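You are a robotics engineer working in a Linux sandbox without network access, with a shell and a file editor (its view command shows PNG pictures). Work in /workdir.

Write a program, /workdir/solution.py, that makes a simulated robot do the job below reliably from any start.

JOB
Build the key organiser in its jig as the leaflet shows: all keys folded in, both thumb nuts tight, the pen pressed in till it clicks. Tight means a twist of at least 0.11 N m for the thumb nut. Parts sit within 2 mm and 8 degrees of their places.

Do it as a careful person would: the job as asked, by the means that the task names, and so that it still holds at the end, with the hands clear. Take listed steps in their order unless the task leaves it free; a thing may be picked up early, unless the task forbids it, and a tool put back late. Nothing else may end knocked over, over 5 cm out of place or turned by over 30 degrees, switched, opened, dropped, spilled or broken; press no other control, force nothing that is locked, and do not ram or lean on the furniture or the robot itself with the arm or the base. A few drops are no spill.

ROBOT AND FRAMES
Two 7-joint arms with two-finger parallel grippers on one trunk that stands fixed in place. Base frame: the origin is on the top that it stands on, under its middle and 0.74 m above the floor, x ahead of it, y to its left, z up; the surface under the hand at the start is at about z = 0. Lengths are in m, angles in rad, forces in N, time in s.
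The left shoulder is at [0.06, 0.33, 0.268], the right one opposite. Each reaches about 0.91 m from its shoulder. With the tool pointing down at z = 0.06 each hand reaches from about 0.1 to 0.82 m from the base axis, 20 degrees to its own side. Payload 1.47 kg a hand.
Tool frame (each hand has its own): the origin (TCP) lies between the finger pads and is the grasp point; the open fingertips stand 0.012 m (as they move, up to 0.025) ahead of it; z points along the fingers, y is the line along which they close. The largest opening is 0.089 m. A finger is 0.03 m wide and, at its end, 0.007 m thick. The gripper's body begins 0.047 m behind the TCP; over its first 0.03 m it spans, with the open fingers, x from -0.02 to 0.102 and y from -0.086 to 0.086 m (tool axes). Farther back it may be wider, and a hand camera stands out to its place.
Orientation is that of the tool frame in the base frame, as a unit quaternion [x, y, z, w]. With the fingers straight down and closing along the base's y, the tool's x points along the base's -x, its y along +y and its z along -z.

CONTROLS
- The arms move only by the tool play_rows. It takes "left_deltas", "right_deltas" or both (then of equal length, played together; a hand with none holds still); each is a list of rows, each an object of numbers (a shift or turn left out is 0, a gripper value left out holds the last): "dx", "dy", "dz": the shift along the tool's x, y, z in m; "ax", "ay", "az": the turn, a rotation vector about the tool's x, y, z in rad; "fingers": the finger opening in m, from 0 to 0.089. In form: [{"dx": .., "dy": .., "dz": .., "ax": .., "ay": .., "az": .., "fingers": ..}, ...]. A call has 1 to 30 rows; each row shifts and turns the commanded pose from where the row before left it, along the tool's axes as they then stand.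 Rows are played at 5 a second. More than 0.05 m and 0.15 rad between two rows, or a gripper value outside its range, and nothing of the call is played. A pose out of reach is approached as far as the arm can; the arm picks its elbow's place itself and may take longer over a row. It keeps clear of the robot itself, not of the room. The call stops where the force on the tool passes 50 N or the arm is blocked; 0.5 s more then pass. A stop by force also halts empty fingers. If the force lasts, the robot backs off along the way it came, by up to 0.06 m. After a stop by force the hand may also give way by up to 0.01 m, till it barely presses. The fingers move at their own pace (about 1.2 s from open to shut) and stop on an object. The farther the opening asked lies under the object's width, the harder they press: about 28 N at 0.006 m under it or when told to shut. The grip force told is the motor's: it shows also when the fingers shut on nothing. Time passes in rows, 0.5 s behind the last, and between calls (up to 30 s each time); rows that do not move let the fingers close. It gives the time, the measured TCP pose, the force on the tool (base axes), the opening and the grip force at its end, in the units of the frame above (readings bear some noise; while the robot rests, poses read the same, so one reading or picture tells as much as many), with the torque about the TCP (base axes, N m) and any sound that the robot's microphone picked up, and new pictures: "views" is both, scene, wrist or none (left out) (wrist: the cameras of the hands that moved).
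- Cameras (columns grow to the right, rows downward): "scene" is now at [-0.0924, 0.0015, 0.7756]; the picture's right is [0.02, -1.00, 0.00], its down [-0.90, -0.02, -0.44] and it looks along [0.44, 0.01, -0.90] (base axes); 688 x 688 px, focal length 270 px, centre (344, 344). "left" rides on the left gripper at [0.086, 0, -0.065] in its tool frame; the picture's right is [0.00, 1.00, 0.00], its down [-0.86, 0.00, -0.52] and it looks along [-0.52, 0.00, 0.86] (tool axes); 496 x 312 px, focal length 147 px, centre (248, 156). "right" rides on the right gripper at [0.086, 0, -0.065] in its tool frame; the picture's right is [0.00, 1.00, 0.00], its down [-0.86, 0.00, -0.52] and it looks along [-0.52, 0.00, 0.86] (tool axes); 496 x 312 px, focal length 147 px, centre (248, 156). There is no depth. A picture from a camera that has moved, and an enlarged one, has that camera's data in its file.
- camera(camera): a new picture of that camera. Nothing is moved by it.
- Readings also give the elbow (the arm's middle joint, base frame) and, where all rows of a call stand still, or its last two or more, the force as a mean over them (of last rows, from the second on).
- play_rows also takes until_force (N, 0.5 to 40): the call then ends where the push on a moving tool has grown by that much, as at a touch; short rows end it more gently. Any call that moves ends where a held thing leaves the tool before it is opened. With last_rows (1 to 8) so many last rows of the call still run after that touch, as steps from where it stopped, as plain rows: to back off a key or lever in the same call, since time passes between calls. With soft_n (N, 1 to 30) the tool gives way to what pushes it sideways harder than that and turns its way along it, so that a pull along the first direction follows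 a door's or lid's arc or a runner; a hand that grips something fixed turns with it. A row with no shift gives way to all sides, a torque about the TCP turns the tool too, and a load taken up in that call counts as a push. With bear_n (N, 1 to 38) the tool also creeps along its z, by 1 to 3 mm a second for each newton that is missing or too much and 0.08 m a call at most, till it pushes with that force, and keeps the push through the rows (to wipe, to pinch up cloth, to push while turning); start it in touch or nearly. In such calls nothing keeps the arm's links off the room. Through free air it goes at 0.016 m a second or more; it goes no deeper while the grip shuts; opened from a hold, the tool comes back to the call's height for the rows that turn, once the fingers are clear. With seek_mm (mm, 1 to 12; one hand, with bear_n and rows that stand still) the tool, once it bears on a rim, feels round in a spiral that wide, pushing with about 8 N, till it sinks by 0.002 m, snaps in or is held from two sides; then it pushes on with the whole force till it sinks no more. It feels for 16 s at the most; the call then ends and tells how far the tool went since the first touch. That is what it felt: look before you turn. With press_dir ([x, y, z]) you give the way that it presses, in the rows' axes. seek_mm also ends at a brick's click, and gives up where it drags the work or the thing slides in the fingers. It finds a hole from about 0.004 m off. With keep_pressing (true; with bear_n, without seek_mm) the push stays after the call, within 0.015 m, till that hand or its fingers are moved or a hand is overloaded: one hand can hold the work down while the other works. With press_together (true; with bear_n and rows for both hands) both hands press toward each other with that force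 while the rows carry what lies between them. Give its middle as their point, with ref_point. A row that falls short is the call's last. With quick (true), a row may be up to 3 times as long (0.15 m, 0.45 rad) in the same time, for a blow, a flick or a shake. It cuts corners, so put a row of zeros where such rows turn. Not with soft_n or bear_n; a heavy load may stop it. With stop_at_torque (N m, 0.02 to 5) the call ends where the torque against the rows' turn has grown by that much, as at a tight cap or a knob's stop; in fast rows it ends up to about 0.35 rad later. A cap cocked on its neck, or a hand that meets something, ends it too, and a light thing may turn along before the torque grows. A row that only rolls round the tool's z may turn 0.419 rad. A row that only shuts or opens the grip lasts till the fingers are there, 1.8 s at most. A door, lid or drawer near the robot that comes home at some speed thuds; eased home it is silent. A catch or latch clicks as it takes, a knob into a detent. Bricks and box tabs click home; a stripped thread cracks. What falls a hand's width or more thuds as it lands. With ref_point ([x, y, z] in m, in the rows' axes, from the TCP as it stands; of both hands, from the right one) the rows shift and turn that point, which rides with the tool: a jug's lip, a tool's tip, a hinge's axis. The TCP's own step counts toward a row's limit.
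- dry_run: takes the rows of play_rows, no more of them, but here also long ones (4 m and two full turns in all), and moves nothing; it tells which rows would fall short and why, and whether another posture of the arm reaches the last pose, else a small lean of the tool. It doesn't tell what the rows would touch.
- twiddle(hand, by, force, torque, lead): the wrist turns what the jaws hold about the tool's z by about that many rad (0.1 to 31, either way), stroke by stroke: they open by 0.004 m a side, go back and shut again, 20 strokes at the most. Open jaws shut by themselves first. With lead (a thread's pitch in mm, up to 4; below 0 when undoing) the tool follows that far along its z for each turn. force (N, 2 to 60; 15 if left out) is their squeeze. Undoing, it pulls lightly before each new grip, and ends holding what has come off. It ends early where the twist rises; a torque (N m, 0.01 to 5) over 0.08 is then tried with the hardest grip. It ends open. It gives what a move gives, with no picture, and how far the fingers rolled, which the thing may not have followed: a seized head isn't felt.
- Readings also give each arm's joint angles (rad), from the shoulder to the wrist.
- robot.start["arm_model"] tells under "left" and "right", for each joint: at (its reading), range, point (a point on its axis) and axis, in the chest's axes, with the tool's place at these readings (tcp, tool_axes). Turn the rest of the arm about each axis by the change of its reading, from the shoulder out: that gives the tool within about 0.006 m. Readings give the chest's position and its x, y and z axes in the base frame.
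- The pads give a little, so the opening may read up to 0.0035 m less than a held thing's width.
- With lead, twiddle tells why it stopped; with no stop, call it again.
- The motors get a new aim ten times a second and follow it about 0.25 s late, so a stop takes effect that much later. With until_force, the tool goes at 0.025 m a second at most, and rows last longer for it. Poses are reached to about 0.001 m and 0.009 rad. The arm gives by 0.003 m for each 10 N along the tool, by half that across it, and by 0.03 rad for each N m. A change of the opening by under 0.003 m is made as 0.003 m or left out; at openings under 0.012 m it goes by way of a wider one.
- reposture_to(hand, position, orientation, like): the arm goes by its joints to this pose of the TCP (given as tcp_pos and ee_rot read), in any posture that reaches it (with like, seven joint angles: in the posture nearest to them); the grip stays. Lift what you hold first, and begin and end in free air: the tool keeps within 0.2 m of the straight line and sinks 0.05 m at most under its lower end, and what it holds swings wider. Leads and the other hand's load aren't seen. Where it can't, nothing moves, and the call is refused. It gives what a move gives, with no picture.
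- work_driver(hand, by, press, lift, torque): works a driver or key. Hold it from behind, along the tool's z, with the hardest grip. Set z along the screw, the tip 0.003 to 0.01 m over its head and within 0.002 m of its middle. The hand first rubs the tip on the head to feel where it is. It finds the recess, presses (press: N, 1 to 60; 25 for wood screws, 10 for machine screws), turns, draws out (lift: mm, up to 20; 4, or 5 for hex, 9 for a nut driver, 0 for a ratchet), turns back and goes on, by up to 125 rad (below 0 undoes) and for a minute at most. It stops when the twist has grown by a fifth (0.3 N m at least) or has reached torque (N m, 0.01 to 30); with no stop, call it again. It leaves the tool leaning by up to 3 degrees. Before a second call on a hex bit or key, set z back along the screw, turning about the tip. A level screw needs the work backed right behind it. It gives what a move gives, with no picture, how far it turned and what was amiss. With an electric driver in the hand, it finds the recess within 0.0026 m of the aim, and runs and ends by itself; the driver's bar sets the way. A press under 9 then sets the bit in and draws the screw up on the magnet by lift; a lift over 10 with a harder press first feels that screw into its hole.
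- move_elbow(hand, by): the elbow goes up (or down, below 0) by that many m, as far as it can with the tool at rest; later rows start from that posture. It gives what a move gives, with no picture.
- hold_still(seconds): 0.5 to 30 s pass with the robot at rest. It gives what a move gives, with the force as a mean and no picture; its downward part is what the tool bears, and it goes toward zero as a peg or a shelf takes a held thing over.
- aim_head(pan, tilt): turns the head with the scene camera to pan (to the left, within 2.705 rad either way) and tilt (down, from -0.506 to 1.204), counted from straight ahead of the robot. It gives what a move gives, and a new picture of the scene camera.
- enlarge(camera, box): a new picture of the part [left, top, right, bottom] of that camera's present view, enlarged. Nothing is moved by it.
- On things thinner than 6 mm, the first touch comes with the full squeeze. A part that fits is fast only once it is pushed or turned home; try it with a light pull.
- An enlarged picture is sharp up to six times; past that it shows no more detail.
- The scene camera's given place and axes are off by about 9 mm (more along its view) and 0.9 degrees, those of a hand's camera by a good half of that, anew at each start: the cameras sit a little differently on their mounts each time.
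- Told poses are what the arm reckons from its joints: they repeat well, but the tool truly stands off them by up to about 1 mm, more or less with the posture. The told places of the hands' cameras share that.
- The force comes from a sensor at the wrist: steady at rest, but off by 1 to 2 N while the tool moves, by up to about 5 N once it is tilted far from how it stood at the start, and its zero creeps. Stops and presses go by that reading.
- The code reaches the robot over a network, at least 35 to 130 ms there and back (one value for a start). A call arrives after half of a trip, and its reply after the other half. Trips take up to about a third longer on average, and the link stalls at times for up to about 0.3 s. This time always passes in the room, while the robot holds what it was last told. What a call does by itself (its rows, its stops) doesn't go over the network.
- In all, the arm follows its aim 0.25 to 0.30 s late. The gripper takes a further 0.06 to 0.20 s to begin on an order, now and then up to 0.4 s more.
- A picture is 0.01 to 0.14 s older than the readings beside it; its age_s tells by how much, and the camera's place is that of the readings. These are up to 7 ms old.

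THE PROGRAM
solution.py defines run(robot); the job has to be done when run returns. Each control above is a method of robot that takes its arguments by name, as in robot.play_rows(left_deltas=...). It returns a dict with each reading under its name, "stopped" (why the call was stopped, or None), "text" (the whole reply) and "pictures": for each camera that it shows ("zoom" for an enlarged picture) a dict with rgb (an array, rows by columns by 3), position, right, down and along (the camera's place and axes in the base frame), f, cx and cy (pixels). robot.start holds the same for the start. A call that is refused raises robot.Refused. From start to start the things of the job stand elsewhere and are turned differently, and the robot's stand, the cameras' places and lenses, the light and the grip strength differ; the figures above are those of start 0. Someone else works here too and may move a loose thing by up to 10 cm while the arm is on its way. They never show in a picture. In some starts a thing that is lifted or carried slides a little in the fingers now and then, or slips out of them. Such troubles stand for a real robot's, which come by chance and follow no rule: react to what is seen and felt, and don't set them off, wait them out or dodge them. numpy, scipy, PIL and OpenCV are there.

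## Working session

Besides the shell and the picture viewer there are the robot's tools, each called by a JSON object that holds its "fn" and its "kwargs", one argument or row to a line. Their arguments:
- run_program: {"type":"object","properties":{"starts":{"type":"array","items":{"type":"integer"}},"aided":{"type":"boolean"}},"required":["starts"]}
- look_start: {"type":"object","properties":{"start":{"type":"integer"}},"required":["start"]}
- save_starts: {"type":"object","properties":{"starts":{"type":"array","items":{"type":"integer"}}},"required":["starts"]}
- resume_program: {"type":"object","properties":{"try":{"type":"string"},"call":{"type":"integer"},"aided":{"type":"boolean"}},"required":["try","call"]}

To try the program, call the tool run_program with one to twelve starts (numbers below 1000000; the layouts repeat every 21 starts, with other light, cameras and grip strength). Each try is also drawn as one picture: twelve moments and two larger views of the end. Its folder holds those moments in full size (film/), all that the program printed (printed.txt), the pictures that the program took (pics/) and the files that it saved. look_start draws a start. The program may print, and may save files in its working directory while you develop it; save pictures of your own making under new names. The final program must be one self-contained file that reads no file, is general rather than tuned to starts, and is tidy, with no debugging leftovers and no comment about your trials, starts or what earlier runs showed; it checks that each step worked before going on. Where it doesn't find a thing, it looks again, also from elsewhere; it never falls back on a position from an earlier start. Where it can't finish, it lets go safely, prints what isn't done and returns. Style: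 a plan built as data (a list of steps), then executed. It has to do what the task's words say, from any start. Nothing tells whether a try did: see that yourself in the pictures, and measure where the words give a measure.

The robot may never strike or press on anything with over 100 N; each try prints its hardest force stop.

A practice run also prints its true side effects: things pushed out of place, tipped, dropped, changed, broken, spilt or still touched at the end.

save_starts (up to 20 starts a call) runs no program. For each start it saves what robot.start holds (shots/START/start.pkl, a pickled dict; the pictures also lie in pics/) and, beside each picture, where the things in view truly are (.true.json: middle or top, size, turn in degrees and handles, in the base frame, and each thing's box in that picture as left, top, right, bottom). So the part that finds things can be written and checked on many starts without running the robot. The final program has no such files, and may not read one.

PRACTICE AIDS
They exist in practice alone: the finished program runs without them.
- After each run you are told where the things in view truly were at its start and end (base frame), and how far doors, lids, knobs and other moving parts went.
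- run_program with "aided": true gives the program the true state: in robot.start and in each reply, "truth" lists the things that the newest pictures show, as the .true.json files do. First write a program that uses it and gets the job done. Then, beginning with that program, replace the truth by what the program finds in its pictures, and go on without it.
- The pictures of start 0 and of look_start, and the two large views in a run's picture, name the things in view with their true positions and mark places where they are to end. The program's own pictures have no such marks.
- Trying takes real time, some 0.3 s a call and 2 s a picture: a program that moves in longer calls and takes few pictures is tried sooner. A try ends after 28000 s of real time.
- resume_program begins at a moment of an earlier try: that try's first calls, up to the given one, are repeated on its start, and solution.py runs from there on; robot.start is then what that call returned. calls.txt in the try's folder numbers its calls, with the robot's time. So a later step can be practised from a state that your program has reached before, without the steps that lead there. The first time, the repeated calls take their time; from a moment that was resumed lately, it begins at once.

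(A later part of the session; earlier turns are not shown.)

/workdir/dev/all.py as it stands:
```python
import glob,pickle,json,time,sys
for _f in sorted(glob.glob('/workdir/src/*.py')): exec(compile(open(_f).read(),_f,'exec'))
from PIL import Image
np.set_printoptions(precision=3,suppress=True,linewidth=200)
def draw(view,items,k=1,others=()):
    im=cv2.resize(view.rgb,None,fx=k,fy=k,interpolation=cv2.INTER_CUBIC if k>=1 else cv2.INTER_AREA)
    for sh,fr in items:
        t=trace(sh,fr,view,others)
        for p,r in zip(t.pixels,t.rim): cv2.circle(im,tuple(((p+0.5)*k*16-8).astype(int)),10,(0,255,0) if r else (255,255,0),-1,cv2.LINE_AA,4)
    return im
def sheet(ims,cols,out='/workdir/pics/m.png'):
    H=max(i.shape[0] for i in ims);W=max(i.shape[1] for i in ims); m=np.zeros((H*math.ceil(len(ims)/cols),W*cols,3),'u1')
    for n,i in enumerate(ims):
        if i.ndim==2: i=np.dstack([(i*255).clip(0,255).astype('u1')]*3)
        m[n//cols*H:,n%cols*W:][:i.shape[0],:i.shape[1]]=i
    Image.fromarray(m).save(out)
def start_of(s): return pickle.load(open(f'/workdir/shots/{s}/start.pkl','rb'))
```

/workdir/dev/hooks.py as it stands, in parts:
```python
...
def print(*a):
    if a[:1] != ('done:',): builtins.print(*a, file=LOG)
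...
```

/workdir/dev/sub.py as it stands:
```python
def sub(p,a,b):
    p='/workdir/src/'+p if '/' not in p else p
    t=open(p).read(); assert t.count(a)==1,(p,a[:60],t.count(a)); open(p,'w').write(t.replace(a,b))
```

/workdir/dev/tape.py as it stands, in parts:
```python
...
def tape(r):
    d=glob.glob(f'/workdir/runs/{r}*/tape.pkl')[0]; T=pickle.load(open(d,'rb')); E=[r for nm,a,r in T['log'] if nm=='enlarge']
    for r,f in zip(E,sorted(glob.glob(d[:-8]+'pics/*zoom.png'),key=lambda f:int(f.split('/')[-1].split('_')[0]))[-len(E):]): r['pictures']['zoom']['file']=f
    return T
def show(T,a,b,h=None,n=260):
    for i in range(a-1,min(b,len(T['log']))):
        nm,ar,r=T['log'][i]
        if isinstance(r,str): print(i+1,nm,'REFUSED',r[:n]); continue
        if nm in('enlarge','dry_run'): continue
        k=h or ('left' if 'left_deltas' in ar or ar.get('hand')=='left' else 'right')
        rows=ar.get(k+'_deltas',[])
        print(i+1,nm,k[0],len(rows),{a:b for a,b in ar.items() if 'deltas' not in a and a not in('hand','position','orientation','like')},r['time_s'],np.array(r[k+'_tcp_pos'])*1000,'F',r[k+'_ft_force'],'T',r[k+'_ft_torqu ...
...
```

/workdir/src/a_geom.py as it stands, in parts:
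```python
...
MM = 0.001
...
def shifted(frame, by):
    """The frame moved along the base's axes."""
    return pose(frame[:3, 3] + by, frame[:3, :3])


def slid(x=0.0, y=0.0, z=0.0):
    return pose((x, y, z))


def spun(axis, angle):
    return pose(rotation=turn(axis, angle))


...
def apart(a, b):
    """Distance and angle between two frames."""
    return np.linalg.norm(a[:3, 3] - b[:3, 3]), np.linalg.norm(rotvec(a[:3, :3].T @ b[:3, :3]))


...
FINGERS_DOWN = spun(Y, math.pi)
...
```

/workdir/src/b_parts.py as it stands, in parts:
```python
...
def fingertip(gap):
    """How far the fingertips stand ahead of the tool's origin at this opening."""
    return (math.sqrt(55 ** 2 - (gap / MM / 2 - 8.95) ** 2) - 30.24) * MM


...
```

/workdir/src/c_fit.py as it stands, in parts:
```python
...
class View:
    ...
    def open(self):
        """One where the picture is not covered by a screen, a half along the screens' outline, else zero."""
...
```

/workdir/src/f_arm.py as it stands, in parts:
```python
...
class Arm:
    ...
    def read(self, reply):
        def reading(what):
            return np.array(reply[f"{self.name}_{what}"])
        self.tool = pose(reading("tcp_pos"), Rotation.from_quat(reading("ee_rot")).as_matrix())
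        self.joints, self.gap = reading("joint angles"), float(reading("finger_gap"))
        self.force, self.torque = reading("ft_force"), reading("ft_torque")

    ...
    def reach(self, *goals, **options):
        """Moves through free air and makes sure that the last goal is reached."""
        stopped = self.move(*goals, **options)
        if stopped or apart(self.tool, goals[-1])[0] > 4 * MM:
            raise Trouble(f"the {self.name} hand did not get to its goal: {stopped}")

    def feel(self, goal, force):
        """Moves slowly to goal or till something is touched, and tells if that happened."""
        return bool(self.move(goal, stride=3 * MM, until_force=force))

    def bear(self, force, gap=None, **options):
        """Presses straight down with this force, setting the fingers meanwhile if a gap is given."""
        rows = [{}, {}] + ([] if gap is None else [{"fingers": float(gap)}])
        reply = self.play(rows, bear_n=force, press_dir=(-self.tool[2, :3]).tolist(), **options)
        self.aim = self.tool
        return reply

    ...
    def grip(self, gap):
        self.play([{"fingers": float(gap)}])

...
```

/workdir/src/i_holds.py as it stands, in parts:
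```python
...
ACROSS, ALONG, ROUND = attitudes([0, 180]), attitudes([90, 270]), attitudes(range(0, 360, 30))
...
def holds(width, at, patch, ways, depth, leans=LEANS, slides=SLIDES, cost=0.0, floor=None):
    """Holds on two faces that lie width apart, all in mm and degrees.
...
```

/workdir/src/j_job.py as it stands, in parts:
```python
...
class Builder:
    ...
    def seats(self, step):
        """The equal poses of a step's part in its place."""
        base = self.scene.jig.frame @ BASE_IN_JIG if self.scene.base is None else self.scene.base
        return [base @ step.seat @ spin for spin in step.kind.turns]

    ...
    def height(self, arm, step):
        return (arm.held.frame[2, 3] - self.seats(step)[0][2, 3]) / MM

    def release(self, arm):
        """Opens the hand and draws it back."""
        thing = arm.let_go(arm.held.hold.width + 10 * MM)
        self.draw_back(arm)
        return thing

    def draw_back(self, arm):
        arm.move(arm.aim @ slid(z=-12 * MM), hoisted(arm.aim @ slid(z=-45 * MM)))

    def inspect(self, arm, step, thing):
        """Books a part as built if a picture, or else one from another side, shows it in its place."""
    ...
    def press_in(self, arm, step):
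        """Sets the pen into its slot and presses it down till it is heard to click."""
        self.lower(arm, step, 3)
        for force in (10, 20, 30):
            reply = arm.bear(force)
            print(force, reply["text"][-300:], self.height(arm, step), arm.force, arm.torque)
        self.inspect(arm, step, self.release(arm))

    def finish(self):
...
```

```bash
cd /workdir; cat src/i_holds.py dev/hooks.py dev/build.py dev/lg
```

```text
# ---------------------------------------------------------------- ways to hold the parts

Hold = namedtuple("Hold", "tool width opening face cost fits")
MOST_LEAN, LAYING_LEANS = 52 * DEG, (38, 25, 12, 0)
LEAST_BITE, SPARE = 1.3 * MM, 13 * MM
ACROSS, ALONG, ROUND = attitudes([0, 180]), attitudes([90, 270]), attitudes(range(0, 360, 30))
OVERTURNED = attitudes([0, 180], (180, 0))
LEANS, ANY_LEAN = (0, 15, -15, 26, -26, 36, -36), range(-180, 180, 10)
SLIDES = (0, 4, -4, 7, -7, 9, -9, 11, -11, 13, -13)


@lru_cache(maxsize=None)
def hand(width, opening):
    """The room that the hand takes while its fingers close from opening to width."""
    shape = Shape()
    for side in (1, -1):
        for half, inner, outer, end, radius in ((16, 0.5, 6.9, 0, 3.6), (8, 6.9, 13.9, -6.4, 7.9)):
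            outline = [*oblong(2 * half, 90, radius, y=end - 45, steps=3)[:8], (half, end - 45), (-half, end - 45)]
            shape.solid([(x, side * (gap / MM / 2 + y), fingertip(gap) / MM + z)
                         for gap in (width, opening) for y in (inner, outer) for x, z in outline])
    return shape.join(linkage(opening), np.eye(4)).join(BULK, np.eye(4))


def bite(hold):
    """How far within the pads' edges the held face reaches."""
    x, _, z = apply(inverse(hold.tool), hold.face).T
    run = np.array([x[-2] - x[0], z[-2] - z[0]])
    slant = np.abs(unit(run)).sum() if np.linalg.norm(run) > 3 * MM else 1
    return slant * np.minimum(15 * MM - np.abs(x), fingertip(hold.width) - 1.5 * MM - z).max()


def holds(width, at, patch, ways, depth, leans=LEANS, slides=SLIDES, cost=0.0, floor=None):
    """Holds on two faces that lie width apart, all in mm and degrees.

    The faces' patch is so long and high round the point at. Each way turns the tool about that point, a lean turns
    it about the line of closing, a slide shifts it sideways, and the fingertips pass the point by depth at most.
    Holds with a floor, a height that the fingers end above, are those in which the thing can go to its place."""
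    tip, result = fingertip(width * MM), []
    face = np.array([(u, 0, v) for u in np.linspace(-0.5, 0.5, 41) for v in (-0.5, 0.5)]) * np.insert(patch, 1, 0) * MM
    ends = np.array([(x, 0, z) for x, z in oblong(32, 20, 3.6, y=tip / MM - 10)]) * MM
    for way, lean, slide in itertools.product(ways, leans, slides):
        frame = pose(np.array(at) * MM, way)
        tool = frame @ FINGERS_DOWN @ spun(Y, lean * DEG) @ slid(slide * MM, 0, depth * MM - tip)
        price = cost + abs(slide) / 25
        if floor is not None:
            tool = shifted(tool, Z * max(floor * MM - apply(tool, ends)[:, 2].min(), 0))
            price += abs(lean) / 35
        result.append(Hold(tool, width * MM, width * MM + SPARE, apply(frame, face), price, floor is not None))
    return [hold for hold in result if bite(hold) > LEAST_BITE]


def plate_holds(height, depth, ways=ACROSS, **options):
    return [hold for x in (0, 14, -14, 28, -28, 42, -42)
            for hold in holds(26, (x, 0, height), (12, 2), ways, depth, slides=(0, 10, -10), cost=abs(x) / 60, **options)]


def askew_holds(width, thickness, places):
    """Holds across the edges of a flat thing that lies rolled about its length, with the fingers upright."""
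    result = []
    for roll in (20, 35, 50, 130, 145, 160):
        drop, across = abs(math.sin(roll * DEG)), abs(math.cos(roll * DEG))
        for way, x in itertools.product(attitudes([0, 180], (roll, 0), (-roll, 0)), places):
            low_edge = np.array([x, 0, thickness / 2]) - way[:, 2] * (width * drop - thickness * across) / 2
            result += holds(round(width * across + thickness * drop), low_edge, (6, 1), [way], 5, LEANS[:3], (0,),
                            cost=0.5 + abs(x) / 60)
    return result


def key_holds(ways, **options):
    return (holds(22, (0, 0, 1.1), (6, 2.2), ways, 5.5, **options)
            + holds(7.8, (28, 0, 1.1), (12, 2.2), ways, 4, cost=1.2, **options))


KEY_HOLDS = (key_holds(ACROSS, floor=-4.4) + key_holds(OVERTURNED) + askew_holds(22, 2.2, [0])
             + holds(54.8, (16.4, -1, 1.1), (1, 2.2), ALONG, 5.5, slides=SLIDES[:7], cost=1.5, floor=-4.4))
HOLDS = {
    A_POST_SCALE: (plate_holds(5, 3, floor=2) + plate_holds(1, 5, OVERTURNED)
                   + [hold for x in (POST_AT, -POST_AT)
                      for hold in holds(5, (x, 0, 24), (2, 4), ROUND, 10, slides=(0,), cost=1.6, floor=8)
                      + holds(5, (x, 0, 22), (2, 4), ALONG, 10, ANY_LEAN, (0, 8, -8), cost=1.6)]),
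    A_BRASS_KEY: KEY_HOLDS,
    A_STEEL_KEY: KEY_HOLDS,
    A_LINER: plate_holds(1, 5.5, floor=-4.5) + askew_holds(26, 2, (0, 20, -20, 40, -40)),
    A_RING: holds(18, (0, 0, 1.5), (1, 3), ROUND, 5, floor=-3.5),
    A_PEN_SCALE: (plate_holds(7, 7, floor=0) + plate_holds(1, 7, OVERTURNED) + askew_holds(26, 8, (0, 25, -25))
                  + holds(8, (0, 0, 4), (12, 20), attitudes([0, 180], (90, 0), (-90, 0)), 3, cost=1)),
    A_NUT: (holds(19.6, (0, 0, 3), (1, 2), ROUND, 6, (0,), (0,), floor=-3)
            + holds(19.6, (0, 0, 2), (1, 2), ROUND, 5, ANY_LEAN, (0, 5, -5, 9, -9))
            + holds(12, (0, 0, 0), (6, 6), attitudes(range(0, 360, 90)) @ turn(Y, 90 * DEG) @ turn(Z, 90 * DEG), 4,
                    slides=(0,), cost=2)),
    A_PEN: (holds(6, (0, 0, 8), (10, 2), ACROSS, 5.5, slides=(0, 8, -8), floor=2.5)
            + holds(62, (-1.1, 0, 0), (0, 0), ALONG, 6, ANY_LEAN)),
}


def clearances(shape, tools, solids):
    """The least room between the shape, at each of these poses, and the solids or the table."""
    tools, middle = np.array(tools), np.mean(tools, axis=0)[:3, 3]
    own = shape.points @ tools[:, :3, :3].transpose(0, 2, 1) + tools[:, None, :3, 3]
    room = own[..., 2].min(1)
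    for solid, frame in solids:
        points = apply(frame, solid.skin)
        points = points[np.linalg.norm(points - middle, axis=1) < 0.11]
        if len(points):
            local = ((points - tools[:, None, :3, 3]) @ tools[:, :3, :3]).astype(np.float32)
            room = np.min([room, shape.distance(local).min(1), solid.distance(apply(inverse(frame), own)).min(1)], axis=0)
    return room


def laid(shape, tool, width):
    """The shape's pose on the table, as near upright as a hand at this pose on it can set it down, and a cost.

    That counts the tilt that is left and how far the shape is still to fall because the fingers touch first."""
    choices = []
    for lean in LAYING_LEANS:
        excess = max(math.acos(np.clip(-tool[2, 2], -1, 1)) - lean * DEG, 0)
        frame = spun(unit(np.cross(tool[:3, 2], -Z) + 1e-6 * tool[:3, 1]), excess)
        own = apply(frame, shape.points)[:, 2].min()
        fall = max(own - apply(frame @ tool, hand(width, width).points)[:, 2].min(), 0)
        choices.append((shifted(frame, Z * (fall - own)), (excess / (25 * DEG)) ** 2 / (1 + excess) + fall / (3 * MM)))
    return min(choices, key=lambda choice: choice[1])


def cleared(frame, candidates, solids, spare, wanted=0.0):
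    """Those of the holds that keep a bite when drawn up out of the solids, so drawn up, with the room round them."""
    result = []
    for width in sorted({hold.width for hold in candidates}):
        group, shape = [hold for hold in candidates if hold.width == width], hand(width, width + spare)
        for _ in range(5):
            if not group:
                break
            rooms = clearances(shape, [frame @ hold.tool for hold in group], solids) - wanted
            free = [(hold._replace(opening=width + spare), room) for hold, room in zip(group, rooms) if room > -0.05 * MM]
            if free:
                above = clearances(shape, [shifted(frame @ hold.tool, 3 * MM * Z) for hold, _ in free], solids)
                result += [(hold, room, side_room) for (hold, room), side_room in zip(free, above)]
            group = [hold._replace(tool=shifted(hold.tool, -room * frame[2, :3]))
                     for hold, room in zip(group, rooms) if room <= -0.05 * MM]
            group = [hold for hold in group if bite(hold) > LEAST_BITE]
    return result


def hold_cost(hold):
    return hold.cost + 3 * MM / bite(hold) - 0.5


def second_holds(kind, first):
    """The holds in which the other hand can take over a thing from the first hold, the best first."""
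    frame = slid(z=1)
    giver = [(hand(first.width, first.width + SPARE), frame @ first.tool)]
    takes = [hold for hold in HOLDS[kind] if hold.fits and hold.tool[:3, 2] @ first.tool[:3, 2] < 0.4]
    return sorted((hold for hold, _, _ in cleared(frame, takes, giver, SPARE, 3.5 * MM) if bite(hold) > 2.4 * MM), key=hold_cost)


FIT, PASS, LAY = "fit", "pass", "lay"
Option = namedtuple("Option", "cost use hold tool on_floor")


def options_for(thing, solids):
    """The holds that can be taken on a thing where it lies, the best of each direction, and what to do after each."""
    options, best = [], {}
    usable = [hold for hold in HOLDS[thing.kind] if (thing.frame @ hold.tool)[2, 2] < -math.cos(MOST_LEAN)]
    for fits, spare, extra in ((True, SPARE, 0), (True, SPARE / 2, 1), (False, SPARE, 0), (False, SPARE / 2, 1)):
        if sum(option.cost < (2.5 if option.use == FIT else 1.2) for option in options) < 4:
            for hold, room, side_room in cleared(thing.frame, [each for each in usable if each.fits == fits], solids, spare):
                tool = thing.frame @ hold.tool
                cost = (hold_cost(hold) + extra + 2 * shortfall(side_room, 2.4 * MM)
                        + (math.acos(min(-tool[2, 2], 1)) / (50 * DEG)) ** 2)
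                options.append(Option(cost, FIT if fits else LAY, hold, tool, room < 0.8 * MM))
    for option in sorted(options, key=lambda each: each.cost):
        best.setdefault((option.use, option.hold.width, tuple(option.hold.tool[:3, :3].round(2).ravel() + 0)), option)
    return sorted((planned(thing, option) for option in best.values()), key=lambda each: each.cost)


def planned(thing, option):
    """Prices what has to follow a hold in which the thing cannot go to its place."""
    if option.use == FIT:
        return option
    if thing.kind is not A_NUT:
        for hold in second_holds(thing.kind, option.hold)[:1]:
            return option._replace(use=PASS, cost=option.cost + hold_cost(hold) + 2)
    return option._replace(cost=option.cost + 4 + laid(thing.shape, option.hold.tool, option.hold.width)[1])


def meeting_poses(first, second, side):
    """Poses in the air for a thing on which two tools lie so, with the second one toward that side of the robot."""
    across = unit(first[:3, 2] - second[:3, 2])
    facing = Rotation.align_vectors([side * Y], [across])[0].as_matrix()
    return [pose((x, 0, 0.2), turn(Z, yaw * DEG) @ turn(Y, spin * DEG) @ facing)
            for x in (0.24, 0.32) for yaw in (0, 25, -25) for spin in range(0, 360, 30)]
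# dev only: records every reply, can replay a recording, prints diagnostics
import pickle, time, traceback, os, zlib
np.set_printoptions(precision=2, suppress=True, linewidth=200)
REPLAY = None  # (path, number of calls)
import faulthandler, builtins
LOG = open('log.txt', 'w', buffering=1); faulthandler.enable(LOG)
def print(*a):
    if a[:1] != ('done:',): builtins.print(*a, file=LOG)
U6 = np.array([MM] * 3 + [DEG] * 3)
class Tape:
    def __init__(s, robot, old=None, upto=0):
        s.robot, s.log, s.old, s.upto = robot, [], old, upto
        s.Refused = robot.Refused
        s.start = old['start'] if old else robot.start
        s.truth = []
    def __getattr__(s, name):
        def f(**a):
            n = len(s.log)
            if s.old and n < s.upto:
                nm, _, r = s.old['log'][n]
                if nm != name: raise SystemExit(f'replay differs at call {n + 1}: {nm} vs {name}')
            else:
                try: r = getattr(s.robot, name)(**a)
                except s.Refused as e: r = str(e)
            s.log.append((name, a, r))
            if isinstance(r, str): print(f'  #{n + 1} {name} refused: {r[:200]}'); raise s.Refused(r)
            if r.get('truth'): s.truth = r['truth']
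            if r.get('stopped') and 'until_force' not in a: print(f'  #{n + 1} {name} stopped: {r["stopped"][:110]}')
            if name == 'twiddle': print(f'  #{n + 1} twiddle', {k: v for k, v in a.items() if k != 'hand'}, r['time_s'], np.array(r[a['hand'] + '_tcp_pos']) * 1000, r[a['hand'] + '_ft_force'], r[a['hand'] + '_ft_torque'], r[a['hand'] + '_finger_gap'], [l[:230] for l in r['text'].split('\n') if not l.startswith(('left_', 'right_', 'chest', 'head', 'time_s', 'truth'))])
            if name not in ('dry_run', 'twiddle', 'enlarge'):
                odd = [l[:200] for l in r['text'].split('\n') if not l.startswith(('left_', 'right_', 'chest', 'head', 'time_s', 'truth', 'stopped', 'left joints', 'right joints'))]
                if odd: print(f'  #{n + 1} {name} says', odd)
            return r
        return f
TAPE = None
def wrap(cls, name, after):
    f = getattr(cls, name)
    def g(*a, **k):
        r = f(*a, **k); after(r, *a, **k); return r
    setattr(cls, name, g)
def no(): return f' #{len(TAPE.log)}'
def brief(t): return f'{t.kind.name[:7]} {t.merit:.2f} {(t.centre * 1000).round().astype(int).tolist()} t{tilt_of(t.frame) / DEG:.0f}'
def near_truth(t):
    ts = [e for e in TAPE.truth if t.kind.name.split()[0] in e['name']]
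    e = min(ts, key=lambda e: np.linalg.norm(t.centre - e['centre']), default=None)
    return '' if e is None else f"err {(t.centre - e['centre']) / MM} t{e['tilt']} y{e['yaw']}"
wrap(Scene, 'find_fixtures', lambda r, s: print(no(), 'fixtures', [brief(t) for t in [s.jig] + s.boards + s.mover.standing]))
wrap(Scene, 'take_stock', lambda r, s, c, kinds, v: print(no(), 'stock', [brief(t) for t in s.loose if t.kind in kinds]))
wrap(Scene, 'confirm', lambda r, s, arm, t: print(no(), 'confirm', arm.name, brief(t), round(yaw_of(t.frame) / DEG), near_truth(t)))
wrap(Builder, 'go_over', lambda r, s, *a: print(no(), 'over', r[0].name, r[1].use, f'cost {r[1].cost:.1f} w{r[1].hold.width / MM:.0f} lean{math.acos(min(1, -r[1].tool[2, 2])) / DEG:.0f}', 'floor' * bool(r[1].on_floor), r[0].joints))
wrap(Builder, 'close_on', lambda r, s, arm, t, o: print(no(), f'closed gap {arm.gap / MM:.1f} bite {bite(o.hold) / MM:.1f} grip-plan', (offset_of(t.grip, inverse(o.hold.tool)) / U6)[:3]))
wrap(Scene, 'is_seated', lambda r, s, t, v: print(no(), 'seated', r, round(s.last[0], 2), round(s.last[2], 2), s.last[1] / U6))
wrap(Builder, 'lay_down', lambda r, s, arm: print(no(), 'laid', brief(s.scene.loose[-1])))
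wrap(Builder, 'hand_over', lambda r, s, arm: print(no(), 'handed over'))
_sh = Builder.sight_held
def sight_held(s, arm, view):
    before = arm.held.grip; _sh(s, arm, view)
    print(no(), 'held', offset_of(arm.held.grip, before) / U6, f'{support(arm.held.shape, arm.held.frame, [view])[0]:.2f} gap {arm.gap / MM:.1f}')
Builder.sight_held = sight_held
_sj = Scene.sight_jig
def sight_jig(s, view):
    before = s.jig.frame; r = _sj(s, view)
    print(no(), 'jig', r, offset_of(s.jig.frame, before) / U6, f'z{s.jig.frame[2, 3] / MM:.1f} sup {support(JIG, s.jig.frame, [view], s.screens())[0]:.2f}',
          *(('posts', (inverse(s.jig.frame) @ s.base)[:2, 3] / MM, round(yaw_of(inverse(s.jig.frame) @ s.base) / DEG, 2), np.round(support(POSTS, s.base, [view], s.screens(s.built[0])), 2)) if s.built and r else ()))
    return r
Scene.sight_jig = sight_jig
wrap(Builder, 'lower', lambda r, s, arm, step, *a: print(no(), f'lowered to {r:.1f} of {step.entry:.1f} F', arm.force, 'off', (inverse(s.scene.base @ step.seat) @ arm.held.frame)[:2, 3] / MM, f't={TAPE.log[-1][2]["time_s"]}'))
KINDS = {k.name: k for k in (A_LEAFLET, A_BOARD, A_JIG) + BRASS_SET + STEEL_SET}
STATES = []
def pack(t): return dict(kind=t.kind.name, frame=t.frame, merit=t.merit, seat=getattr(t, 'seat', None), shape='B' if t.shape is BRASS_BOARD else 'S' if t.shape is STEEL_BOARD else None)
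def unpack(d):
    t = Thing(KINDS[d['kind']], d['frame'], d['merit']); t.seat = d['seat']
    if d['shape']: t.shape = dict(B=BRASS_BOARD, S=STEEL_BOARD)[d['shape']]
    return t
_do = Builder.do
def do(s, step):
    c = s.scene; n = next(i for i, e in enumerate(PLAN) if e is step)
    if n < SKIP[0]: return True
    print('STEP', n)
    STATES.append(dict(step=n, call=len(TAPE.log) + SKIP[1], mounts=[a.mount for a in s.arms], aims=[a.aim for a in s.arms], jig=pack(c.jig), base=c.base, sides=s.mover.sides,
                       **{k: [pack(t) for t in v] for k, v in dict(boards=c.boards, loose=c.loose, built=c.built, standing=s.mover.standing).items()}))
    return _do(s, step)
Builder.do = do
SKIP = [0, 0]
def restore(c, st):
    for a, m, aim in zip(c.arms, st['mounts'], st['aims']): a.mount, a.aim = m, aim; a.read(TAPE.robot.start)
    c.jig, c.base, c.mover.sides = unpack(st['jig']), st['base'], st['sides']
    c.boards, c.loose, c.built, c.mover.standing = ([unpack(d) for d in st[k]] for k in ('boards', 'loose', 'built', 'standing'))
    for b in c.boards: c.homes.update(dict.fromkeys(BRASS_SET if b.shape is BRASS_BOARD else STEEL_SET, b))
    for t in c.built: c.wanted[t.kind] -= 1
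VIEWS = []; BUILDER = []
wrap(Builder, '__init__', lambda r, s, *a: BUILDER.append(s))
def _rec(v, arm, *a):
    h, c = arm.held, BUILDER[0].scene; f = __import__('sys')._getframe(2)
    VIEWS.append(dict(call=len(TAPE.log), arm=arm.name, gap=arm.gap, why=f.f_code.co_name, held=h and h.kind.name, grip=h and h.grip.copy(), built=[(t.kind.name, t.seat) for t in c.built],
                      jig=c.jig and c.jig.frame.copy(), base=c.base, focal=v.focal, centre=v.centre + .5, tool=v.tool, thing=pack(f.f_locals['thing']) if f.f_locals.get('thing') else None, loose=[pack(t) for t in c.loose]))
wrap(Arm, 'snap', _rec)
RESUME = None
_run = run
def run(robot):
    global TAPE
    TAPE = Tape(robot)
    if RESUME:
        TAPE.start, st = pickle.loads(zlib.decompress(RESUME))
        for p in TAPE.start['pictures'].values(): p['rgb'] = np.zeros(p['rgb'], 'u1')
        SKIP[:] = st['step'], st['call']; Scene.survey = lambda c: restore(c, st)
    t = time.process_time()
    try: _run(TAPE)
    except BaseException: print(traceback.format_exc()[-1500:])
    finally:
        builtins.print('END', *open('log.txt').read().splitlines()[-1:])
        print('rss', __import__('resource').getrusage(0).ru_maxrss >> 10, 'calls', len(TAPE.log), 'cpu', round(time.process_time() - t), 'time', next((r['time_s'] for _, _, r in TAPE.log[::-1] if 'time_s' in r and not isinstance(r, str)), 0))
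        for nm, a, r in TAPE.log:
            if nm == 'enlarge' and not isinstance(r, str): r['pictures']['zoom']['rgb'] = None
        start = dict(TAPE.start); start['pictures'] = {k: dict(p, rgb=p['rgb'].shape) for k, p in start['pictures'].items()}
        pickle.dump(dict(start=start, log=TAPE.log, states=STATES, views=VIEWS, mounts={a.name: a.mount for a in BUILDER[0].arms}), open('tape.pkl', 'wb'))
import sys,glob,pickle,zlib
# python3 dev/build.py [hooks.py ...] [RUN_startS:STEP] : concatenates src into solution.py; RUN:STEP embeds the state for resume_program
files=sorted(glob.glob('/workdir/src/*.py'))
text=''.join(open(f).read() for f in files)
for extra in sys.argv[1:]:
    if ':' in extra:
        run,step=extra.split(':'); T=pickle.load(open(f'/workdir/runs/{run}/tape.pkl','rb'))
        st=[s for s in T['states'] if s['step']==int(step)][0]
        text+=f'\nRESUME = {zlib.compress(pickle.dumps((T["start"],st)))!r}\n'; print('resume',run,'call',st['call'])
    else: text+='\n\n'+open(extra).read()
open('/workdir/solution.py','w').write(text)
compile(text,'solution.py','exec'); print(len(text.splitlines()),'lines')
#!/bin/bash
# dev/lg RUN [all] : the log without routine lines
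for d in /workdir/runs/$1*; do echo "== $(basename $d)"; if [ -n "$2" ]; then grep -v "NOT DONE" $d/log.txt; else grep -v -E "NOT DONE|^done|jig True|confirm|closed gap|held \[|stock|seated True|over (left|right) fit|lowered to [0-5]\.|fixtures" $d/log.txt; fi | cut -c1-210 | uniq -c | sed 's/^ *1 //' ; done
```

```bash
cd /workdir; export OMP_NUM_THREADS=1; python3 dev/build.py dev/hooks.py 019_start18:11; cat dev/tape.py; cat runs/020_start18/log.txt | cut -c1-260
```

```text
resume 019_start18 call 304
2233 lines
exec(open('/workdir/dev/all.py').read())
def tape(r):
    d=glob.glob(f'/workdir/runs/{r}*/tape.pkl')[0]; T=pickle.load(open(d,'rb')); E=[r for nm,a,r in T['log'] if nm=='enlarge']
    for r,f in zip(E,sorted(glob.glob(d[:-8]+'pics/*zoom.png'),key=lambda f:int(f.split('/')[-1].split('_')[0]))[-len(E):]): r['pictures']['zoom']['file']=f
    return T
def show(T,a,b,h=None,n=260):
    for i in range(a-1,min(b,len(T['log']))):
        nm,ar,r=T['log'][i]
        if isinstance(r,str): print(i+1,nm,'REFUSED',r[:n]); continue
        if nm in('enlarge','dry_run'): continue
        k=h or ('left' if 'left_deltas' in ar or ar.get('hand')=='left' else 'right')
        rows=ar.get(k+'_deltas',[])
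        print(i+1,nm,k[0],len(rows),{a:b for a,b in ar.items() if 'deltas' not in a and a not in('hand','position','orientation','like')},r['time_s'],np.array(r[k+'_tcp_pos'])*1000,'F',r[k+'_ft_force'],'T',r[k+'_ft_torque'],'g',round(r[k+'_finger_gap']*1000,1),(r['stopped'] or '')[:n])
def pics(T,idx,k=1): return [cv2.resize(T['log'][i-1][2]['pictures']['zoom']['rgb'],None,fx=k,fy=k,interpolation=cv2.INTER_AREA) for i in idx]
def aims(T):
    """yields call number, hand, rows, args, aim, tool, reply"""
    aim={}; last={}
    for i,(nm,ar,r) in enumerate(T['log']):
        if isinstance(r,str) or nm in('enlarge','dry_run'): continue
        for k in ('left','right'):
            tool=pose(r[k+'_tcp_pos'],Rotation.from_quat(r[k+'_ee_rot']).as_matrix())
            if nm=='reposture_to' and ar['hand']==k: aim[k]=pose(ar['position'],Rotation.from_quat(ar['orientation']).as_matrix())
            elif k+'_deltas' in ar and k in aim:
                for row in ar[k+'_deltas']: aim[k]=aim[k]@pose([row.get(c,0) for c in('dx','dy','dz')],turn([row.get(c,0) for c in('ax','ay','az')],1))
            else: continue
            yield i+1,k,nm,ar,aim[k],tool,r
            if r['stopped']: aim[k]=tool
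def snap_at(T,n):
    """the joined picture whose last tile is call n"""
    log=T['log']; i=n-1; idx=[]
    while log[i][0]=='enlarge': idx.insert(0,i); i-=1
    boxes=np.array([log[i][1]['box'] for i in idx]); cols=len(set(boxes[:,0]))
    ims=[np.array(Image.open(log[i][2]['pictures']['zoom']['file']).convert('RGB')) for i in idx]
    return np.vstack([np.hstack(ims[k:k+cols]) for k in range(0,len(ims),cols)])
def fit(im,w=620): return cv2.resize(im,None,fx=w/im.shape[1],fy=w/im.shape[1],interpolation=cv2.INTER_AREA)
KINDS={k.name:k for k in (A_LEAFLET,A_BOARD,A_JIG)+BRASS_SET+STEEL_SET}
U6=np.array([MM]*3+[DEG]*3)
def views_of_run(r):
    V=pickle.load(open(f'/workdir/runs/{r}/views.pkl','rb'))
    for e in V:
        v=View(e['rgb'],e['camera'],e['focal'],e['centre'],[(s,e['tool']) for s in (fingers(e['gap']),linkage(e['gap']),PALM)]); v.tool=e['tool']; e['view']=v
    return V
def mkview(T,e):
    v=View(snap_at(T,e['call']),e['tool']@T['mounts'][e['arm']],e['focal'],e['centre'],[(s,e['tool']) for s in (fingers(e['gap']),linkage(e['gap']),PALM)]); v.tool=e['tool']; return v
def crop(view,items,k=2,m=30,others=()):
    p=view.project(np.vstack([apply(f,s.points) for s,f in items[:1]]))[0]; a=((p.min(0)-m).clip(0)*k).astype(int); b=((p.max(0)+m)*k).astype(int)
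    return draw(view,items,k,others)[a[1]:b[1],a[0]:b[0]]
done: lay the post scale in the jig's pocket
done: put a brass key on its post, folded in
done: put a brass key on its post, folded in
done: put the liner on the posts
done: put a steel key on its post, folded in
done: put a steel key on its post, folded in
done: put a spacer ring on its post
done: put a spacer ring on its post
done: put the pen scale on the posts, slot up
done: screw a thumb nut on tight
done: screw a thumb nut on tight
 #2 over right pass cost 3.7 w62 lean0 floor [ 0.89 -0.36  0.04  2.84  0.02  0.67  1.02]
 #7 confirm right pen 2.41 [237, -95, 3] t90 84 err [-0.    1.12 -0.1 ] t90 y83.0
 #10 closed gap 62.4 bite 1.4 grip-plan [-0.36 -0.01  0.42]
 #22 closed gap 5.9 bite 5.0 grip-plan [-0.37  0.11 -0.33]
 #25 handed over
 #30 held [-8.02 -0.55  0.11  0.33 -0.87  0.04] 0.62 gap 5.9
 #30 jig True [ 0.68 -0.12  0.38 -0.2  -0.13 -0.11] z0.7 sup 0.72 posts [-0.6 -0.4] 0.54 [0. 0.]
the left hand did not get to its goal: None
 #36 held [-3.1   0.03  0.   -0.23 -3.96  0.05] 0.65 gap 5.9
 #36 jig True [-0.22  0.43 -0.32 -0.16  0.01  0.08] z0.4 sup 0.64 posts [ 0.57 -0.24] 0.11 [0. 0.]
 #38 lowered to 9.8 of 4.5 F [0.3 1.1 0.7] off [-0.21 -0.62] t=695.8
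10  angles: [0.541, -0.653, -0.065, 2.691, 0.866, 0.892, 1.56]
right_elbow: [-0.055, -0.4031, 0.533]
left joints allow a turn about the tool's z of: [1.396, -4.538]
chest position: [0.0, 0.0001, 0.268]
chest axes: [[1.0, 0.0, 0.0001], [0.0, 1.0, 0.0], [-0.0001, 0.0, 1.0]]
head pan, tilt: [0.073, 1.201] 8.962408507503003 [-1.7  2.8 10.8] [-0.32  0.24 -0.04]
20 .541, -0.653, -0.065, 2.691, 0.866, 0.892, 1.56]
right_elbow: [-0.055, -0.4031, 0.533]
left joints allow a turn about the tool's z of: [1.396, -4.538]
chest position: [-0.0001, 0.0001, 0.268]
chest axes: [[1.0, 0.0, 0.0002], [0.0, 1.0, 0.0001], [-0.0002, -0.0001, 1.0]]
head pan, tilt: [0.073, 1.201] 8.371439131080669 [-5.3  3.9 19.7] [-0.17  0.32 -0.03]
30 .541, -0.653, -0.065, 2.691, 0.866, 0.892, 1.56]
right_elbow: [-0.055, -0.4031, 0.533]
left joints allow a turn about the tool's z of: [1.396, -4.538]
chest position: [-0.0001, 0.0001, 0.268]
chest axes: [[1.0, 0.0, 0.0004], [0.0, 1.0, 0.0001], [-0.0004, -0.0001, 1.0]]
head pan, tilt: [0.073, 1.201] 8.286835253139834 [-8.8  6.9 31. ] [-0.08  0.38 -0.02]
 #45 jig True [-0.24 -0.05 -0.11  0.04 -0.04 -0.03] z0.3 sup 0.70 posts [ 0.44 -1.67] 1.48 [0. 0.]
 #45 seated False 0.53 1.95 [0.06 0.32 1.39 1.42 0.91 2.31]
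 #49 jig True [ 0.24  0.1   0.12  0.24 -0.02  0.13] z0.4 sup 0.73 posts [ 0.35 -0.79] -0.73 [0. 0.]
 #49 seated False 0.54 2.12 [ 0.79 -0.07 -1.43 -0.04  0.89  1.09]
the pen does not lie as it should
 #56 stock ['pen 1.66 [522, 130, 26] t146']
the place is out of reach
 #63 stock ['pen 1.66 [522, 130, 26] t146']
the place is out of reach
 #70 stock ['pen 1.66 [522, 130, 26] t146']
the place is out of reach
 #77 stock ['pen 1.66 [522, 130, 26] t146']
the place is out of reach
NOT DONE: press the pen in till it clicks
rss 347 calls 79 cpu 35 time 761.6
```

{"fn": "resume_program", "kwargs": {
  "try": "019_start18",
  "call": 304,
  "aided": true
}}

```text
start 18: the program ran to its end; ended at 704 s after 41 calls; force stops 0; side effects: none; picture: runs/021_start18/film.png
truly, at the start (base frame, m): key jig middle [0.39, 0.131, 0.009], turned -113.0 degrees; post scale middle [0.475, 0.378, 0.023], turned -14.0 degrees; brass door key middle [0.328, 0.41, 0.017], turned -89.0 degrees; brass door key middle [0.283, 0.409, 0.017], turned -89.0 degrees; steel door key middle [0.33, -0.132, 0.017], turned -90.0 degrees; steel door key middle [0.285, -0.132, 0.017], turned -90.0 degrees; liner plate middle [0.378, 0.383, 0.017], turned -89.0 degrees; spacer ring middle [0.33, 0.334, 0.018], turned -89.0 degrees; spacer ring middle [0.285, 0.333, 0.018], turned -89.0 degrees; pen scale middle [0.43, -0.16, 0.02], turned -90.0 degrees; thumb nut middle [0.281, -0.184, 0.014], turned -175.0 degrees; thumb nut middle [0.329, -0.254, 0.008], turned 68.0 degrees; mini pen middle [0.237, -0.096, 0.003], turned 83.0 degrees; key organiser parts board middle [0.358, 0.383, 0.009], turned -89.0 degrees; key organiser leaflet middle [0.581, 0.104, 0.133],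 turned -89.0 degrees; key organiser parts board middle [0.36, -0.16, 0.008], turned -90.0 degrees
truly, at the end (base frame, m): key jig middle [0.39, 0.131, 0.009], turned -113.0 degrees; post scale middle [0.39, 0.13, 0.029], turned -113.0 degrees; liner plate middle [0.39, 0.129, 0.023], turned -113.0 degrees; pen scale middle [0.391, 0.129, 0.034], turned -113.0 degrees; thumb nut middle [0.409, 0.173, 0.044], turned 138.0 degrees; thumb nut middle [0.372, 0.087, 0.044], turned 146.0 degrees; mini pen middle [0.391, 0.13, 0.041], turned -113.0 degrees; key organiser leaflet middle [0.581, 0.104, 0.133], turned -89.0 degrees; key organiser parts board middle [0.358, 0.383, 0.009], turned -89.0 degrees; key organiser parts board middle [0.36, -0.16, 0.008], turned -90.0 degrees
END  #39 seated True 0.73 2.35 [ 0.01  0.5  -1.07  2.75  2.39  0.66]
```

```bash
cd /workdir; export OMP_NUM_THREADS=1; cut -c1-330 runs/021_start18/log.txt | grep -v "^left_\|^right_\|^chest"; python3 - <<'E'
exec(open('/workdir/dev/tape.py').read()); T=tape('021_start18')
show(T,26,41)
for n in (33,34,35): print(T['log'][n-1][2]['text']); print([k for k in T['log'][n-1][2]])
E
```

```text
STEP 11
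 #2 over right pass cost 3.7 w62 lean0 floor [ 0.89 -0.37  0.04  2.84  0.02  0.67  1.02]
 #7 confirm right pen 2.28 [237, -95, 3] t90 83 err [0.32 0.95 0.08] t90 y83.0
 #10 closed gap 62.4 bite 1.5 grip-plan [-0.28 -0.    0.32]
 #22 closed gap 6.5 bite 5.0 grip-plan [-0.17  0.03 -0.44]
 #25 handed over
 #30 held [-1.33 -0.26  0.   -0.08 -4.49 -0.34] 0.48 gap 6.5
 #30 jig True [ 0.69 -0.02  0.13 -0.26 -0.11 -0.18] z0.5 sup 0.74 posts [-0.71 -0.4 ] 0.73 [0. 0.]
 #32 lowered to 0.5 of 4.5 F [0.1 0.6 1.2] off [-0.21 -0.25] t=695.6
10  [0.546, -0.654, -0.068, 2.693, 0.866, 0.894, 1.557]
left joints allow a turn about the tool's z of: [1.396, -4.538]
head pan, tilt: [0.073, 1.201] 0.41231980272171675 [-4.5  2.5 12.4] [0.12 0.1  0.  ]
20 546, -0.654, -0.068, 2.693, 0.866, 0.894, 1.557]
left joints allow a turn about the tool's z of: [1.396, -4.538]
head pan, tilt: [0.073, 1.201] 0.3136197457775658 [-6.6  4.3 21.3] [ 0.3   0.19 -0.06]
30 546, -0.654, -0.068, 2.693, 0.866, 0.894, 1.557]
left joints allow a turn about the tool's z of: [1.396, -4.538]
head pan, tilt: [0.073, 1.201] 0.21337346220227926 [-10.9   4.3  30.8] [ 0.39  0.25 -0.05]
 #39 jig True [-0.94  0.3  -0.35 -0.04 -0.08  0.48] z0.1 sup 0.62 posts [-0.69 -0.95] -0.11 [0. 0.]
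 #39 seated True 0.73 2.35 [ 0.01  0.5  -1.07  2.75  2.39  0.66]
rss 271 calls 41 cpu 10 time 704.5
26 reposture_to l 0 {} 691.6 [421.  138.8  96. ] F [0.3, 0.5, 0.1] T [-0.07, 0.03, 0.0] g 6.5 
31 play_rows l 3 {} 694.1 [389.9 129.9  71.3] F [0.4, 0.6, 0.3] T [-0.07, 0.05, 0.01] g 6.5 
32 play_rows l 4 {'until_force': 3} 695.6 [390.5 129.8  63.7] F [0.1, 0.6, 1.2] T [-0.07, 0.08, 0.01] g 6.5 stopped in row 4 (left hand): the force on the tool changed by as much as was asked; the commanded pose now lies on the row's line, as far along as the tool got
33 play_rows l 2 {'bear_n': 10, 'press_dir': [-0.07538324616753833, -0.0022799772002280033, 0.9971520284797152]} 696.6 [391.3 129.3  63.6] F [-4.5, 2.5, 12.4] T [0.12, 0.1, 0.0] g 6.5 
34 play_rows l 2 {'bear_n': 20, 'press_dir': [-0.0709608570111227, -0.0017222635063164696, 0.9974776140749535]} 697.6 [391.4 129.3  63.5] F [-6.6, 4.3, 21.3] T [0.3, 0.19, -0.06] g 6.5 
35 play_rows l 2 {'bear_n': 30, 'press_dir': [-0.07149382960390713, 0.0028108138365609686, 0.997437081551585]} 698.6 [391.5 129.2  63.4] F [-10.9, 4.3, 30.8] T [0.39, 0.25, -0.05] g 6.5 
36 play_rows l 1 {} 700.7 [391.4 130.3  63.9] F [0.5, 0.5, 1.2] T [-0.09, 0.05, -0.01] g 15.9 
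37 play_rows l 3 {} 701.9 [391.  133.1  94.7] F [0.3, 1.0, 0.2] T [-0.13, 0.06, 0.0] g 15.9 
40 play_rows l 2 {} 703.6 [391.9 133.6 137.1] F [0.3, 0.8, 0.2] T [-0.09, 0.03, -0.01] g 15.9 
41 play_rows r 1 {} 704.5 [318.8 -66.  272.6] F [-0.3, 0.5, 0.0] T [-0.07, -0.05, -0.06] g 74.5 
time_s: 696.6
left_tcp_pos: [0.3913, 0.1293, 0.0636]
left_ee_rot: [-0.555, 0.831, -0.019, -0.03]
left_ft_force: [-4.5, 2.5, 12.4]
left_mean force: [-3.11, 2.1, 9.46]
left_ft_torque: [0.12, 0.1, 0.0]
left_finger_gap: 0.0065
left_finger_force: 27.5
left_joint angles: [0.45, 0.033, 0.072, 2.55, 0.133, 0.555, -1.555]
left_elbow: [0.1142, 0.3, 0.5589]
right_tcp_pos: [0.3188, -0.0662, 0.2714]
right_ee_rot: [0.655, -0.652, -0.27, -0.27]
right_ft_force: [0.0, 0.5, 0.1]
right_mean force: [-0.13, 0.52, 0.04]
right_ft_torque: [-0.08, -0.03, -0.04]
right_finger_gap: 0.0745
right_finger_force: 0.0
right_joint angles: [0.546, -0.654, -0.068, 2.693, 0.866, 0.894, 1.557]
right_elbow: [-0.055, -0.404, 0.5321]
left joints allow a turn about the tool's z of: [1.396, -4.538]
chest position: [0.0, 0.0001, 0.268]
chest axes: [[1.0, 0.0, 0.0002], [0.0, 1.0, 0.0001], [-0.0002, -0.0001, 1.0]]
head pan, tilt: [0.073, 1.201]
['stopped', 'text', 'time_s', 'left_tcp_pos', 'left_ee_rot', 'left_ft_force', 'left_mean force', 'left_ft_torque', 'left_finger_gap', 'left_finger_force', 'left_joint angles', 'left_elbow', 'right_tcp_pos', 'right_ee_rot', 'right_ft_force', 'right_mean force', 'right_ft_torque', 'right_finger_gap', 'right_finger_force', 'right_joint angles', 'right_elbow', "left joints allow a turn about the tool's z of", 'chest position', 'chest axes', 'head pan, tilt', 'truth', 'pictures']
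time_s: 697.6
left_tcp_pos: [0.3914, 0.1293, 0.0635]
left_ee_rot: [-0.554, 0.832, -0.021, -0.029]
left_ft_force: [-6.6, 4.3, 21.3]
left_mean force: [-5.87, 3.74, 18.96]
left_ft_torque: [0.3, 0.19, -0.06]
left_finger_gap: 0.0065
left_finger_force: 27.9
left_joint angles: [0.45, 0.033, 0.072, 2.552, 0.133, 0.55, -1.557]
left_elbow: [0.1142, 0.3, 0.5589]
right_tcp_pos: [0.3188, -0.0662, 0.2714]
right_ee_rot: [0.655, -0.652, -0.27, -0.27]
right_ft_force: [0.0, 0.6, 0.0]
right_mean force: [-0.11, 0.51, 0.06]
right_ft_torque: [-0.09, -0.03, -0.04]
right_finger_gap: 0.0745
right_finger_force: 0.1
right_joint angles: [0.546, -0.654, -0.068, 2.693, 0.866, 0.894, 1.557]
right_elbow: [-0.055, -0.404, 0.5321]
left joints allow a turn about the tool's z of: [1.396, -4.538]
chest position: [-0.0001, 0.0001, 0.268]
chest axes: [[1.0, 0.0, 0.0003], [0.0, 1.0, 0.0001], [-0.0003, -0.0001, 1.0]]
head pan, tilt: [0.073, 1.201]
['stopped', 'text', 'time_s', 'left_tcp_pos', 'left_ee_rot', 'left_ft_force', 'left_mean force', 'left_ft_torque', 'left_finger_gap', 'left_finger_force', 'left_joint angles', 'left_elbow', 'right_tcp_pos', 'right_ee_rot', 'right_ft_force', 'right_mean force', 'right_ft_torque', 'right_finger_gap', 'right_finger_force', 'right_joint angles', 'right_elbow', "left joints allow a turn about the tool's z of", 'chest position', 'chest axes', 'head pan, tilt', 'truth', 'pictures']
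time_s: 698.6
left_tcp_pos: [0.3915, 0.1292, 0.0634]
left_ee_rot: [-0.553, 0.832, -0.021, -0.028]
left_ft_force: [-10.9, 4.3, 30.8]
left_mean force: [-10.06, 4.23, 28.53]
left_ft_torque: [0.39, 0.25, -0.05]
left_finger_gap: 0.0065
left_finger_force: 27.2
left_joint angles: [0.45, 0.035, 0.072, 2.552, 0.127, 0.548, -1.555]
left_elbow: [0.115, 0.299, 0.559]
right_tcp_pos: [0.3187, -0.0662, 0.2714]
right_ee_rot: [0.655, -0.652, -0.27, -0.27]
right_ft_force: [-0.2, 0.4, 0.0]
right_mean force: [-0.1, 0.51, 0.06]
right_ft_torque: [-0.06, -0.05, -0.06]
right_finger_gap: 0.0745
right_finger_force: 0.0
right_joint angles: [0.546, -0.654, -0.068, 2.693, 0.866, 0.894, 1.557]
right_elbow: [-0.055, -0.404, 0.5321]
left joints allow a turn about the tool's z of: [1.396, -4.538]
chest position: [-0.0001, 0.0001, 0.268]
chest axes: [[1.0, 0.0, 0.0004], [0.0, 1.0, 0.0001], [-0.0004, -0.0001, 1.0]]
head pan, tilt: [0.073, 1.201]
['stopped', 'text', 'time_s', 'left_tcp_pos', 'left_ee_rot', 'left_ft_force', 'left_mean force', 'left_ft_torque', 'left_finger_gap', 'left_finger_force', 'left_joint angles', 'left_elbow', 'right_tcp_pos', 'right_ee_rot', 'right_ft_force', 'right_mean force', 'right_ft_torque', 'right_finger_gap', 'right_finger_force', 'right_joint angles', 'right_elbow', "left joints allow a turn about the tool's z of", 'chest position', 'chest axes', 'head pan, tilt', 'truth', 'pictures']
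```

View /workdir/runs/021_start18/film.png

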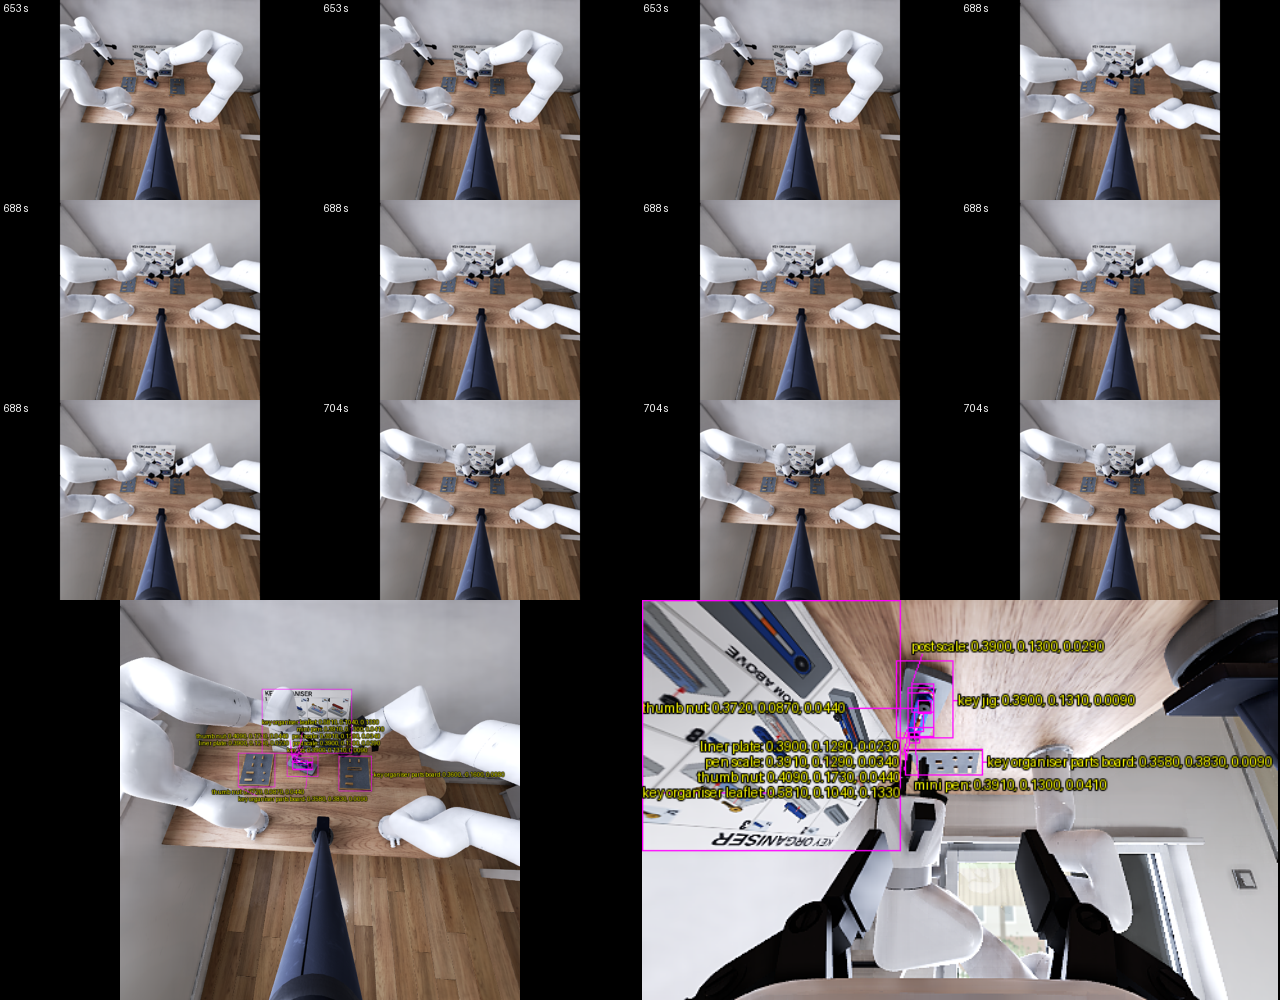

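```bash
cd /workdir; export OMP_NUM_THREADS=1; python3 - <<'E'
exec(open('/workdir/dev/sub.py').read())
sub('j_job.py', '''        for force in (10, 20, 30):
            reply = arm.bear(force)
            print(force, reply["text"][-300:], self.height(arm, step), arm.force, arm.torque)
        self.inspect(arm, step, self.release(arm))
''','''        for force in (6, 10, 15, 20, 25, 30):
            reply = arm.bear(force)
            print(force, [k for k in reply if not k.startswith(("left", "right"))], self.height(arm, step), arm.force, arm.torque)
        pen = self.release(arm)
        seat = min(self.seats(step), key=lambda each: apart(each, pen.frame)[1])
        tool = seat @ slid(z=10 * MM + fingertip(0)) @ FINGERS_DOWN
        tool = min((tool, tool @ spun(Z, math.pi)), key=lambda each: apart(each, arm.tool)[1])
        arm.grip(0)
        arm.reach(shifted(tool, 8 * MM * Z))
        arm.feel(shifted(tool, -2 * MM * Z), 2)
        for force in (6, 10, 15, 20, 25, 30):
            reply = arm.bear(force)
            print(force, [k for k in reply if not k.startswith(("left", "right"))], (arm.tool[2, 3] - tool[2, 3]) / MM, arm.force, arm.torque)
        self.draw_back(arm)
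        self.inspect(arm, step, pen)
''')
sub('i_holds.py','holds(6, (0, 0, 8), (10, 2), ACROSS, 5.5, slides=(0, 8, -8), floor=2.5)','holds(6, (0, 0, 8.5), (10, 2), ACROSS, 4, slides=(0, 8, -8), floor=4.5)')
E
python3 dev/build.py dev/hooks.py 019_start18:11
```

```text
resume 019_start18 call 304
2244 lines
```

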